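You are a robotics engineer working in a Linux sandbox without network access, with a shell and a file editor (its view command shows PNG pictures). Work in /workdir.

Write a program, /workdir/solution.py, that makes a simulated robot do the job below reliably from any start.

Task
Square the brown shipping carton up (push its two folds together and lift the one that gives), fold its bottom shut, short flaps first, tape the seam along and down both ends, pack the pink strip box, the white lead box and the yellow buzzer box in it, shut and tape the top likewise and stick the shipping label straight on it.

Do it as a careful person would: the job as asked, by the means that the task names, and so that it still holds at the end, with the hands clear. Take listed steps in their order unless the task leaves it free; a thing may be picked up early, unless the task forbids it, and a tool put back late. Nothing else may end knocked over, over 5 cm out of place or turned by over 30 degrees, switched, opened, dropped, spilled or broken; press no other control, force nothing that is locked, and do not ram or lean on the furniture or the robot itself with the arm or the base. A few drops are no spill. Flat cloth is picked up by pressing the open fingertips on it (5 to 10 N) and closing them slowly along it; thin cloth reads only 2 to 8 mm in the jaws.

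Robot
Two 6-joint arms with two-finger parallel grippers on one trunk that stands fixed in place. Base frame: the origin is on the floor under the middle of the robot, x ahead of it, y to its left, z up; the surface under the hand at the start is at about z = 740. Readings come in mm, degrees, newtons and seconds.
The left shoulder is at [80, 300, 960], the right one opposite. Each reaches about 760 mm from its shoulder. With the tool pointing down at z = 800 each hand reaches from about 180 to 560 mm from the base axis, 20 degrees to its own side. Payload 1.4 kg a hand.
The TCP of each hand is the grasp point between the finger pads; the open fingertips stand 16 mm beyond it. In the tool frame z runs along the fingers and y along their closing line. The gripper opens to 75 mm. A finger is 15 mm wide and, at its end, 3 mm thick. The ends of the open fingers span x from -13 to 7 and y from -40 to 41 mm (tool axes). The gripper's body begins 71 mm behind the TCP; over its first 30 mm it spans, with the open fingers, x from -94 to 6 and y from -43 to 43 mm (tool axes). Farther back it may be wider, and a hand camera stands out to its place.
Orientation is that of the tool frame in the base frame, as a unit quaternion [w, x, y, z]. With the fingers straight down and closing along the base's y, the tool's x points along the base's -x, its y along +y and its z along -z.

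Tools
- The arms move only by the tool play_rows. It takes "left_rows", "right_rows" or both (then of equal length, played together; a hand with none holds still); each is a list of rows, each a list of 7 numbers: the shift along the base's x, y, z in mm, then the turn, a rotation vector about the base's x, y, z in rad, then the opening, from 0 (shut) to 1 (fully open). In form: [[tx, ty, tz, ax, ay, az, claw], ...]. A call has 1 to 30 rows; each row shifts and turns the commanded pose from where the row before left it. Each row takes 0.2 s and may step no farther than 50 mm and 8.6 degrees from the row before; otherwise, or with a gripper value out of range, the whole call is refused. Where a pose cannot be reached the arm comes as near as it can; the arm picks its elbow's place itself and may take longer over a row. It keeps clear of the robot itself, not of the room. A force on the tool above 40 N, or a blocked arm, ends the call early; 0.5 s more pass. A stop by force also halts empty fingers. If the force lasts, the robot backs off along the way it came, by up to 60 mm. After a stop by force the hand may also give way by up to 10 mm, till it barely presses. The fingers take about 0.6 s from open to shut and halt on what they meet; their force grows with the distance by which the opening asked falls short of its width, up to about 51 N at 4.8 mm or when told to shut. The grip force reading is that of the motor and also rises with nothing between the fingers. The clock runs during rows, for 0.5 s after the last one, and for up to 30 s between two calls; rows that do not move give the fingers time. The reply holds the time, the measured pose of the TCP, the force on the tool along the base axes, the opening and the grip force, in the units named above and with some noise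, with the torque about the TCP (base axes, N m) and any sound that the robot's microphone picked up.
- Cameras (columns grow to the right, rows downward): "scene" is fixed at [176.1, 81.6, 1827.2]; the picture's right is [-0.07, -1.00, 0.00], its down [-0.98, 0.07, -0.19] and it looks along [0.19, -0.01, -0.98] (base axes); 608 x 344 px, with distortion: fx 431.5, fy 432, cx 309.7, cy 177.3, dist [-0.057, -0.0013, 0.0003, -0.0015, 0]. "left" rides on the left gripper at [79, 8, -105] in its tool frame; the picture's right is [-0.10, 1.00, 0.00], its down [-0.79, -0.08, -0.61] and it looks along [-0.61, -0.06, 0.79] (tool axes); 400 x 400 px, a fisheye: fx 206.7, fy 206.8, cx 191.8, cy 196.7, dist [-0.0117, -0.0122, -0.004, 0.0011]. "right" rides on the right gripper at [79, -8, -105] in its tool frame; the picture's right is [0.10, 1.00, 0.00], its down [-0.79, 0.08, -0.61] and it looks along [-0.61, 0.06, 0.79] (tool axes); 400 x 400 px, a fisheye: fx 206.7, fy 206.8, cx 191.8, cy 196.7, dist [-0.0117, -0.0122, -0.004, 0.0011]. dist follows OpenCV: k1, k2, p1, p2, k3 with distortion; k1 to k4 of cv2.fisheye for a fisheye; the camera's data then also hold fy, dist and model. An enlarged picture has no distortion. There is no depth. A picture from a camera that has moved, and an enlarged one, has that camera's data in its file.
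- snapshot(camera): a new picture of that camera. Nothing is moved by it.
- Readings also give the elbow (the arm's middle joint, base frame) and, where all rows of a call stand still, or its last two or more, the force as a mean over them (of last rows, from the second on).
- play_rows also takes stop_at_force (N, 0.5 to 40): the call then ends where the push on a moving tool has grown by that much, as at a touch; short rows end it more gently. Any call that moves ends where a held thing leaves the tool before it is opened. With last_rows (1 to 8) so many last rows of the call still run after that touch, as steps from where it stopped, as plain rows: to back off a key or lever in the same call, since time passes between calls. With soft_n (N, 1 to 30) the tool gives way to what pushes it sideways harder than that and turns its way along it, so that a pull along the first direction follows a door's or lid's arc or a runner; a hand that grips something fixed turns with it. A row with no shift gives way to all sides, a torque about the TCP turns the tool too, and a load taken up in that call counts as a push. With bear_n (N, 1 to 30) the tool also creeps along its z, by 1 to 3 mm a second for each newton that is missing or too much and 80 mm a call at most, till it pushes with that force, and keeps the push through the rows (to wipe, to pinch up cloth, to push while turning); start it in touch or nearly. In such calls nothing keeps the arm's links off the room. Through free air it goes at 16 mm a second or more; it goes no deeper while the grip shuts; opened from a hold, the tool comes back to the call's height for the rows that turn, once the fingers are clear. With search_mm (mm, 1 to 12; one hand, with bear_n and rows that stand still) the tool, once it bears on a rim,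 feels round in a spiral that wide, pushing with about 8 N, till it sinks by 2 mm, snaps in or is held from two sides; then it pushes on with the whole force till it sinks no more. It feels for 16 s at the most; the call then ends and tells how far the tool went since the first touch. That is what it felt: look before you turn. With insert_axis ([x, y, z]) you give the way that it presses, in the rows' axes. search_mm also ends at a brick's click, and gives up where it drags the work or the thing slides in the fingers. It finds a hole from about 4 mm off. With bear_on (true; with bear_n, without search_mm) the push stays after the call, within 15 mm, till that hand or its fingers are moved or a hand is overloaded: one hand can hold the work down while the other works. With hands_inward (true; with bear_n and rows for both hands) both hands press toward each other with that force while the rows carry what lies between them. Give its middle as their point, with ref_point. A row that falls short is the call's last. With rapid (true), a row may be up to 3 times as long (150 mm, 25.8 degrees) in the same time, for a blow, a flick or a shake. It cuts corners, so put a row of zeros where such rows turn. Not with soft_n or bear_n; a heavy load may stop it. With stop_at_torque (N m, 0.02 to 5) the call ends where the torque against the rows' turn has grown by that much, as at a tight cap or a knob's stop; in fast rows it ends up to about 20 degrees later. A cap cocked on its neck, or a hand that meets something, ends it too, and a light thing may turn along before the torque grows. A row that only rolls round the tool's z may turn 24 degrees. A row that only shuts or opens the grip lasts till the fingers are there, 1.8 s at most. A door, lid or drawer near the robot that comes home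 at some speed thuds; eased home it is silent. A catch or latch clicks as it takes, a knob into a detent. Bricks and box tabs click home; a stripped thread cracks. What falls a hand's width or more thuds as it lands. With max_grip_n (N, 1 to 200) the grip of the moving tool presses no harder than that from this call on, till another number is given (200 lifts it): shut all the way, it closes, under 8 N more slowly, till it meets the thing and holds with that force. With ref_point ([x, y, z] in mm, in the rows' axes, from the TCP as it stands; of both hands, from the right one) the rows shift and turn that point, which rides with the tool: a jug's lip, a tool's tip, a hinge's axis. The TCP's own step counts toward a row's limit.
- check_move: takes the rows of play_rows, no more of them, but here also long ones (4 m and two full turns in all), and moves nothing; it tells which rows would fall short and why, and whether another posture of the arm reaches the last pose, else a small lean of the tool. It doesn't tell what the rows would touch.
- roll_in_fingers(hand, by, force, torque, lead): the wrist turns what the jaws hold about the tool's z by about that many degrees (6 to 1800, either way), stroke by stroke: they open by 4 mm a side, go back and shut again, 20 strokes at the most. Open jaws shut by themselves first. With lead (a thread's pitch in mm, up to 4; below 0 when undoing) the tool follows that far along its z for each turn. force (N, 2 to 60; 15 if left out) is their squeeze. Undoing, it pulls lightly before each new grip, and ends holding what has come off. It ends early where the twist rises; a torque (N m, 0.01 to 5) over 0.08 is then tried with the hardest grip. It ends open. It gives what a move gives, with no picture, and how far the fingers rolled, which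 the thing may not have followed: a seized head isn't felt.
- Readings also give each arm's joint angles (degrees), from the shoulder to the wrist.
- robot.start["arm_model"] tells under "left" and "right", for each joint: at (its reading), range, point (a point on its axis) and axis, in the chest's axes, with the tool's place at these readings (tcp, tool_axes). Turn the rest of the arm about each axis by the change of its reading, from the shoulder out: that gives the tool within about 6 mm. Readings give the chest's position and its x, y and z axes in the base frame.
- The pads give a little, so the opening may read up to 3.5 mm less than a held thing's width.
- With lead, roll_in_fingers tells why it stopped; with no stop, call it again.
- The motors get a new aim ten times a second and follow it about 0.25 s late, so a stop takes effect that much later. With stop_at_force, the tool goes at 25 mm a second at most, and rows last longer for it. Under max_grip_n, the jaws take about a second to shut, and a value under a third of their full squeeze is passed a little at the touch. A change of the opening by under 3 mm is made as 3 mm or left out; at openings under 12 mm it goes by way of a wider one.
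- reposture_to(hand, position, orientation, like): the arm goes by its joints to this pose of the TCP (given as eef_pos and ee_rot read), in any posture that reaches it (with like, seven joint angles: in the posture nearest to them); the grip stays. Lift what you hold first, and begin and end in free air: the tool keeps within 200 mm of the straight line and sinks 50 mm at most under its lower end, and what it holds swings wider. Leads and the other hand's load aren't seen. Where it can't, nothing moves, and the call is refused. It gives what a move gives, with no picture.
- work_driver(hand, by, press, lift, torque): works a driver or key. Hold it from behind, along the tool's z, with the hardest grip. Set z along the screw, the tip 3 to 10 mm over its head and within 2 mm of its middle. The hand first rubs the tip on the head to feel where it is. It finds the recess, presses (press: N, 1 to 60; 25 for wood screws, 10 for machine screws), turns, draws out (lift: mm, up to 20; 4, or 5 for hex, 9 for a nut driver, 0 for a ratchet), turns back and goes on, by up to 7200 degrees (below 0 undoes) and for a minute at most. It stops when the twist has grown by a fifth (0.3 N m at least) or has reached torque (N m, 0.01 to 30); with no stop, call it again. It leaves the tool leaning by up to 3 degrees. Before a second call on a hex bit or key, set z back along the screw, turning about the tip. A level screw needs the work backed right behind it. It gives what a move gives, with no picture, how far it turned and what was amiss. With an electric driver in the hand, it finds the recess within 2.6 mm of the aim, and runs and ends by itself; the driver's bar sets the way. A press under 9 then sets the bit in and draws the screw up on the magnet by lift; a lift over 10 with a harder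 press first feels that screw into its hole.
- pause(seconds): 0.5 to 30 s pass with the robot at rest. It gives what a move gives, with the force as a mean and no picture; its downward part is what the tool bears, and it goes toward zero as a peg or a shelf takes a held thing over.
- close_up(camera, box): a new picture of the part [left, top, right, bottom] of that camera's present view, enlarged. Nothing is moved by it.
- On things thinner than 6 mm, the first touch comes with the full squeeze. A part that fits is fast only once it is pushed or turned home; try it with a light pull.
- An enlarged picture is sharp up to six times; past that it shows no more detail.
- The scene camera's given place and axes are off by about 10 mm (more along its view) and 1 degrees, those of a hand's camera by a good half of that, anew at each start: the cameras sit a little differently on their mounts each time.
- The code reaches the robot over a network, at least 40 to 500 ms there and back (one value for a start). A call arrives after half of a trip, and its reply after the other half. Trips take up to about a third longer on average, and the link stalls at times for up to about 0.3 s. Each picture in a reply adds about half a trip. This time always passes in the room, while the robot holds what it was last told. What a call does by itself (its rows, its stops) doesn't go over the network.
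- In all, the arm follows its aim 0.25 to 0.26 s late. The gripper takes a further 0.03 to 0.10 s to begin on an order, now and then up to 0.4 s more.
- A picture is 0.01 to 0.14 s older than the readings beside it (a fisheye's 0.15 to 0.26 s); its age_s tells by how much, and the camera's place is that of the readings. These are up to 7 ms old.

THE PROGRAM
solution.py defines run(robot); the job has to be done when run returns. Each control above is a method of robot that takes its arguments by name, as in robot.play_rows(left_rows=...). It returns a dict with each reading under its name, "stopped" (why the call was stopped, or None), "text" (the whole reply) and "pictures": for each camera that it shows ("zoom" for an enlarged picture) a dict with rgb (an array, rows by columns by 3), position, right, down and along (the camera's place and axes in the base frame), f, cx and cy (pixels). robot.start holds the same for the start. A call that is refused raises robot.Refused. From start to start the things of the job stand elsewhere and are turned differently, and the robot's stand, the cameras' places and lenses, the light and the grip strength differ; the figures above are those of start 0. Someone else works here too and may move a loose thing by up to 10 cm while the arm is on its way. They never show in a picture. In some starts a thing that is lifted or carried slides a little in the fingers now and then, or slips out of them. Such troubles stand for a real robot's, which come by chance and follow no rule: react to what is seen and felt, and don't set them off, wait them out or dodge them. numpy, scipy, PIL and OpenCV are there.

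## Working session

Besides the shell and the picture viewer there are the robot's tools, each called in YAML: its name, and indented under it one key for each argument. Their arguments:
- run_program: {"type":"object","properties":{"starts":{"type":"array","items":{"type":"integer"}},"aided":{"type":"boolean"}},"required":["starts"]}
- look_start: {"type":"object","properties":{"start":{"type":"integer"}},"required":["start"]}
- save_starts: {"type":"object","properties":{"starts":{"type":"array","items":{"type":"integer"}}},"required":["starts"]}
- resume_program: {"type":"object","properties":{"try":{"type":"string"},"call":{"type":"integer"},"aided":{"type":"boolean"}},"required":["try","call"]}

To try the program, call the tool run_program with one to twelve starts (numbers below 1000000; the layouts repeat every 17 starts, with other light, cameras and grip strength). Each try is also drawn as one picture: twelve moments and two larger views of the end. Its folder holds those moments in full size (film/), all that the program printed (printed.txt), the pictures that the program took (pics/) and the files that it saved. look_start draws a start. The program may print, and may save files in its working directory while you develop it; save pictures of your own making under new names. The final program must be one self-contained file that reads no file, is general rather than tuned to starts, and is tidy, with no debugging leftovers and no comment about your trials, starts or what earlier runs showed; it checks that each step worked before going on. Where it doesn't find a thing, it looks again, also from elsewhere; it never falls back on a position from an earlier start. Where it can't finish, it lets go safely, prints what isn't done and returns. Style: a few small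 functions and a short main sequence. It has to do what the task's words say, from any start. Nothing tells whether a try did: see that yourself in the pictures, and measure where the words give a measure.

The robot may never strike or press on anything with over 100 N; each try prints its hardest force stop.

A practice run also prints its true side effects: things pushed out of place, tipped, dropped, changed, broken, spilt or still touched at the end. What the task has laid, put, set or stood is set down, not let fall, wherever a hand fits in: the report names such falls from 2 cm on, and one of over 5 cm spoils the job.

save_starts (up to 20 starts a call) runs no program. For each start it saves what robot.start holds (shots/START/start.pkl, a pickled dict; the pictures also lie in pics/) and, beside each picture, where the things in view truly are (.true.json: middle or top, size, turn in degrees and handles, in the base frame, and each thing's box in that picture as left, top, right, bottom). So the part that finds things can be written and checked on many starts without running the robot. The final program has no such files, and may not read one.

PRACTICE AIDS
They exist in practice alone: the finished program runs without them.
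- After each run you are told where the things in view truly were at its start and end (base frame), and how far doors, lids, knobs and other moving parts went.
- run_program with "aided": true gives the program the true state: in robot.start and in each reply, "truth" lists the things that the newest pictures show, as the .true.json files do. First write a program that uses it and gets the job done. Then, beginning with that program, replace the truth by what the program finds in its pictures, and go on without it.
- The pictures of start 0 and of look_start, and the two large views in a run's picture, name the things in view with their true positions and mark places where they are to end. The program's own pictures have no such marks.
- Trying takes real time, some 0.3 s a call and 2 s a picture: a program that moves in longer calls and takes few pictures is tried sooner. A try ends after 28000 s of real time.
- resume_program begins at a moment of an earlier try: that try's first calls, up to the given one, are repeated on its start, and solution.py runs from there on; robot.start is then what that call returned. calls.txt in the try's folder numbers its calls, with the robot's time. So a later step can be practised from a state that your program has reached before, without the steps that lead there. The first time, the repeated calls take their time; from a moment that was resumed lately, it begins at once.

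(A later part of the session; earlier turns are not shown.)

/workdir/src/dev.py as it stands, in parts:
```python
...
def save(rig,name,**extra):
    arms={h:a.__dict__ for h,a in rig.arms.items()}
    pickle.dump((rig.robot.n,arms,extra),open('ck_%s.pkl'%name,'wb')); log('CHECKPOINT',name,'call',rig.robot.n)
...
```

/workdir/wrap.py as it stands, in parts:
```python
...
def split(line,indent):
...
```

View /workdir/end_last10.png

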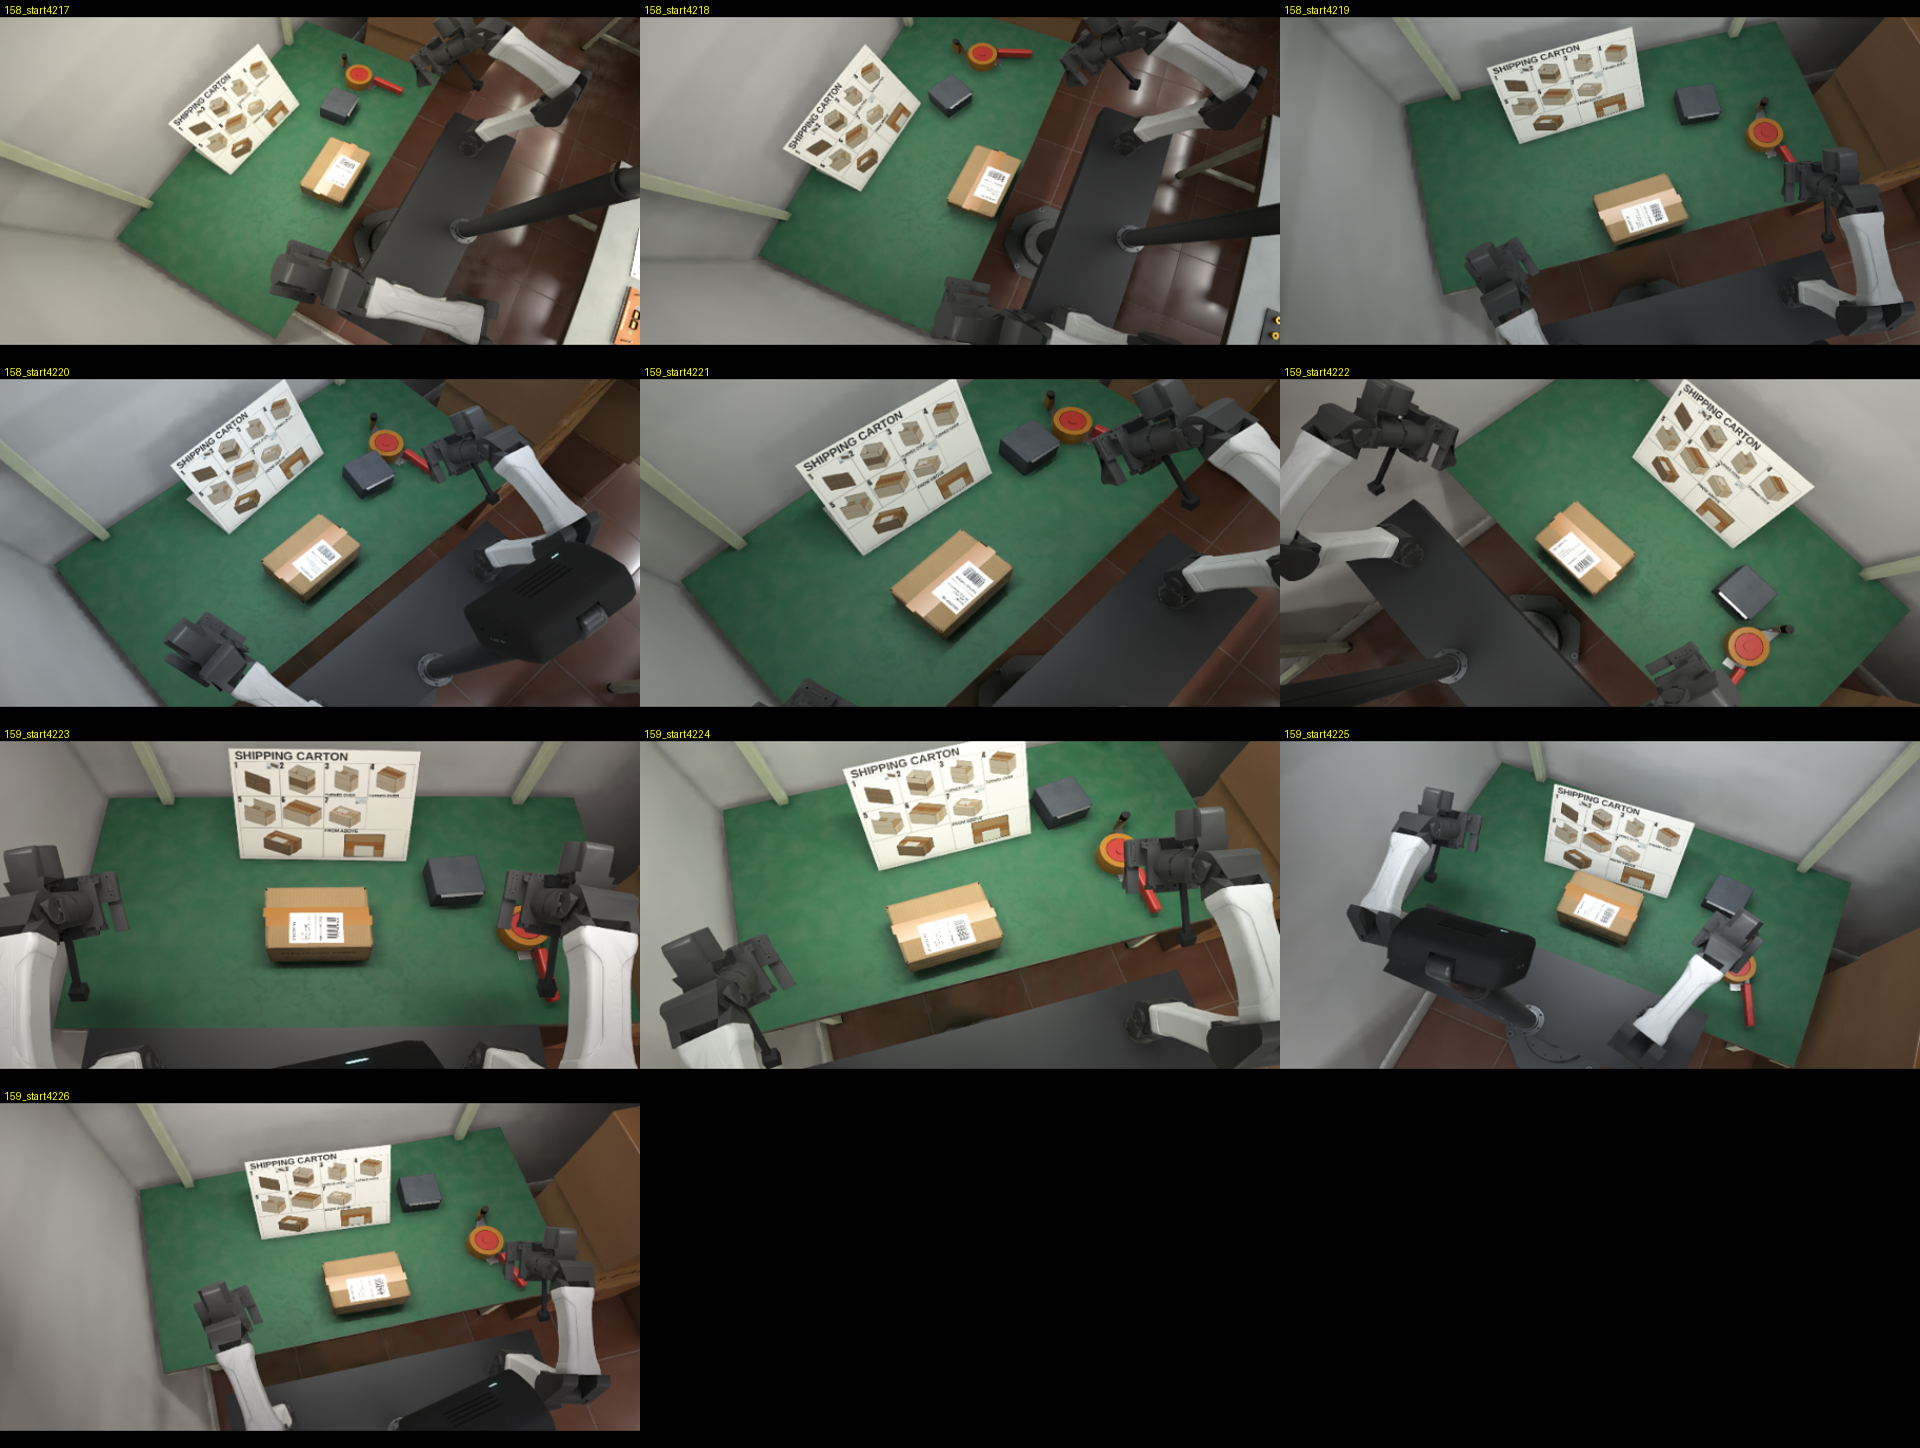

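```bash
cd /workdir; python3 - <<'E'
from PIL import Image, ImageDraw
import glob,os
R=['158_start%d'%s for s in range(4217,4221)]+['159_start%d'%s for s in range(4221,4227)]
S=300
M=Image.new('RGB',(S*6,S*4))
k=0
for r in R:
    for hand in ('left','right'):
        f=sorted(glob.glob('runs/%s/pics/*_%s.png'%(r,hand)), key=lambda p:int(os.path.basename(p).split('_')[0]))[-1]
        t=Image.open(f).convert('RGB').resize((S,S)); ImageDraw.Draw(t).text((4,4),r[-4:]+' '+hand,fill='yellow'); M.paste(t,((k%6)*S,(k//6)*S)); k+=1
M.save('ends_last10.png')
R=['158_start%d'%s for s in (4209,4210,4211,4212,4213,4216)]
W,H=640,400
M=Image.new('RGB',(W*3,H*2))
for i,r in enumerate(R):
    t=Image.open(sorted(glob.glob('runs/%s/film/*'%r))[-1]).convert('RGB'); ImageDraw.Draw(t).text((4,4),r,fill='yellow'); M.paste(t,((i%3)*W,(i//3)*H))
M.save('end_first6.png')
E
head -3 runs/159_start4222/calls.txt | cut -c1-250; for d in runs/158_start* runs/159_start*; do echo "$d slip-lines: $(grep -i -c -E 'slip|left the|leaves|thud|dropp' $d/calls.txt)"; done; cat runs/15[89]_start*/calls.txt | grep -i -E 'stop|slip|thud' | cut -c1-200 | head -10
```

```text
1 1.7 s play_rows
2 4.1 s play_rows
3 4.4 s snapshot
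runs/158_start4209 slip-lines: 0
runs/158_start4210 slip-lines: 0
runs/158_start4211 slip-lines: 0
runs/158_start4212 slip-lines: 0
runs/158_start4213 slip-lines: 0
runs/158_start4214 slip-lines: 0
runs/158_start4215 slip-lines: 0
runs/158_start4216 slip-lines: 0
runs/158_start4217 slip-lines: 0
runs/158_start4218 slip-lines: 0
runs/158_start4219 slip-lines: 0
runs/158_start4220 slip-lines: 0
runs/159_start4221 slip-lines: 0
runs/159_start4222 slip-lines: 0
runs/159_start4223 slip-lines: 0
runs/159_start4224 slip-lines: 0
runs/159_start4225 slip-lines: 0
runs/159_start4226 slip-lines: 0
```

View /workdir/ends_last10.png

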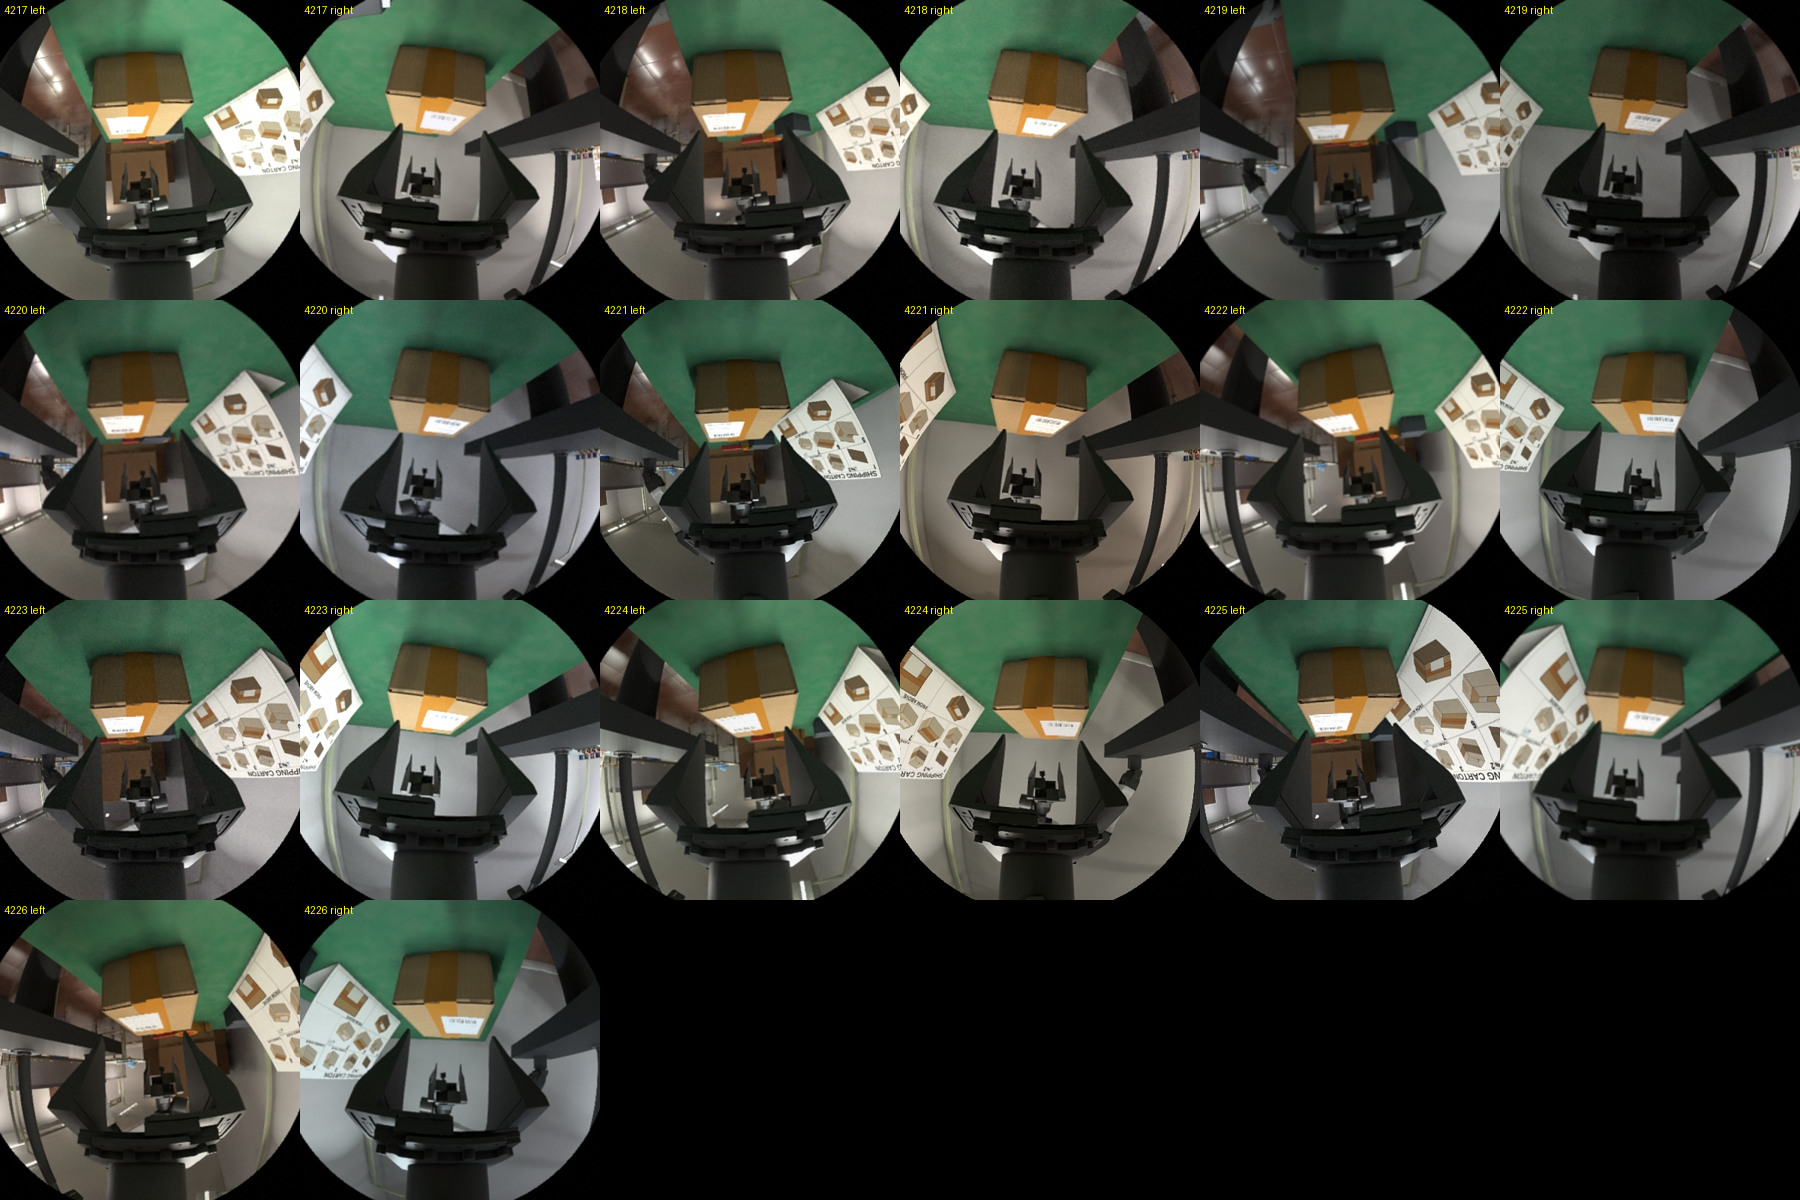

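View /workdir/end_first6.png

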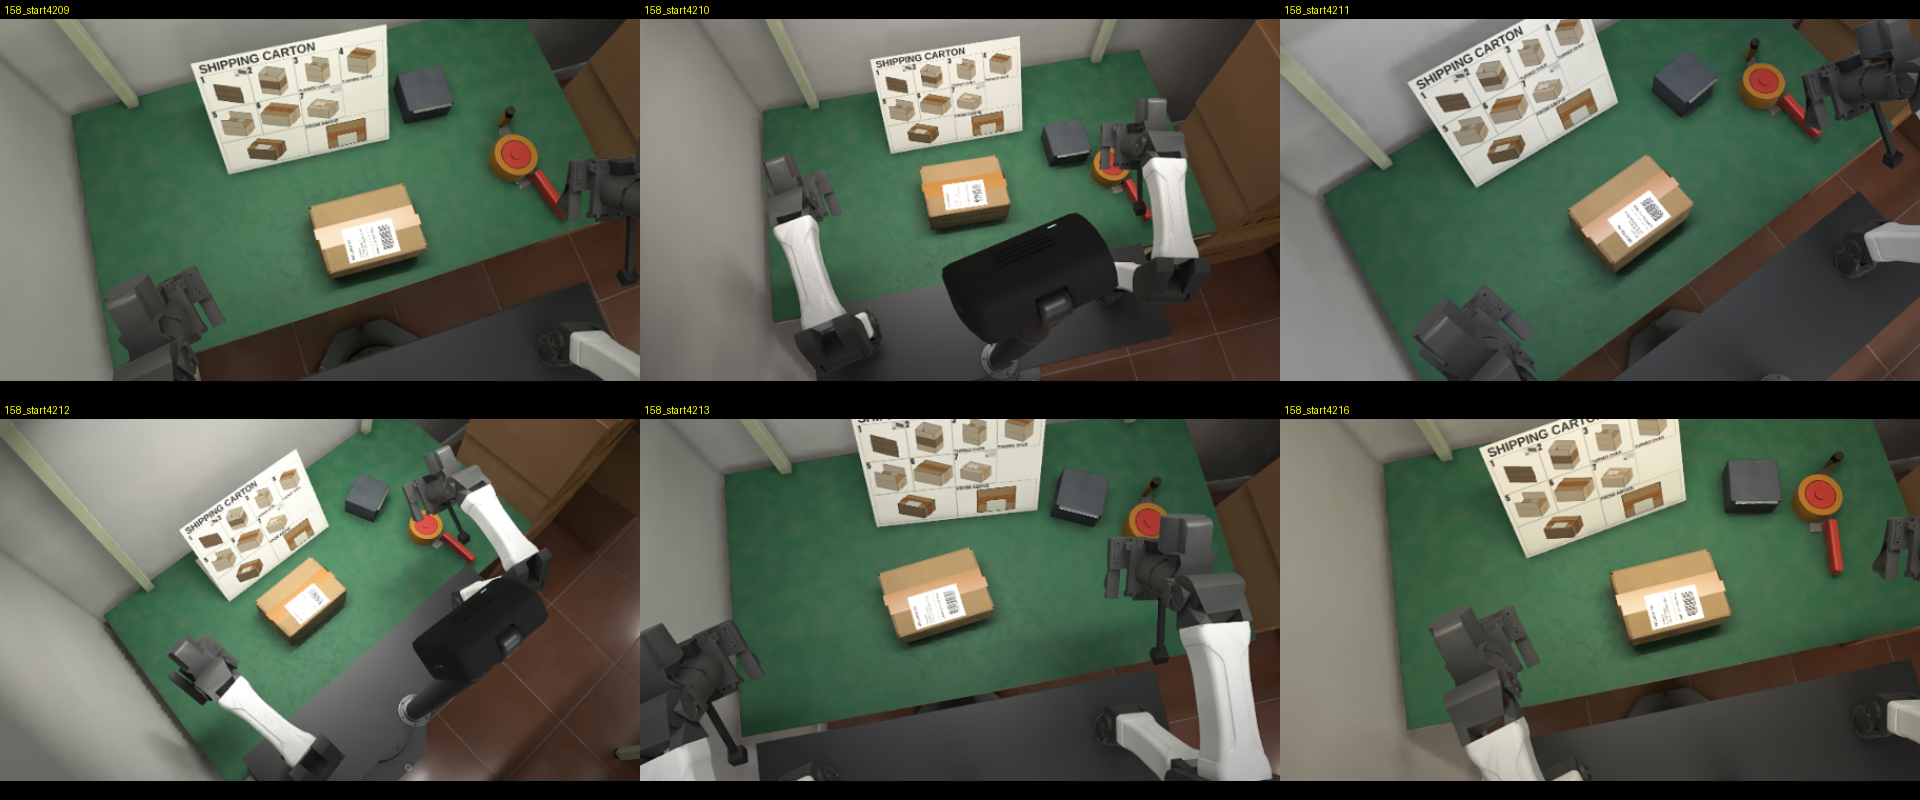

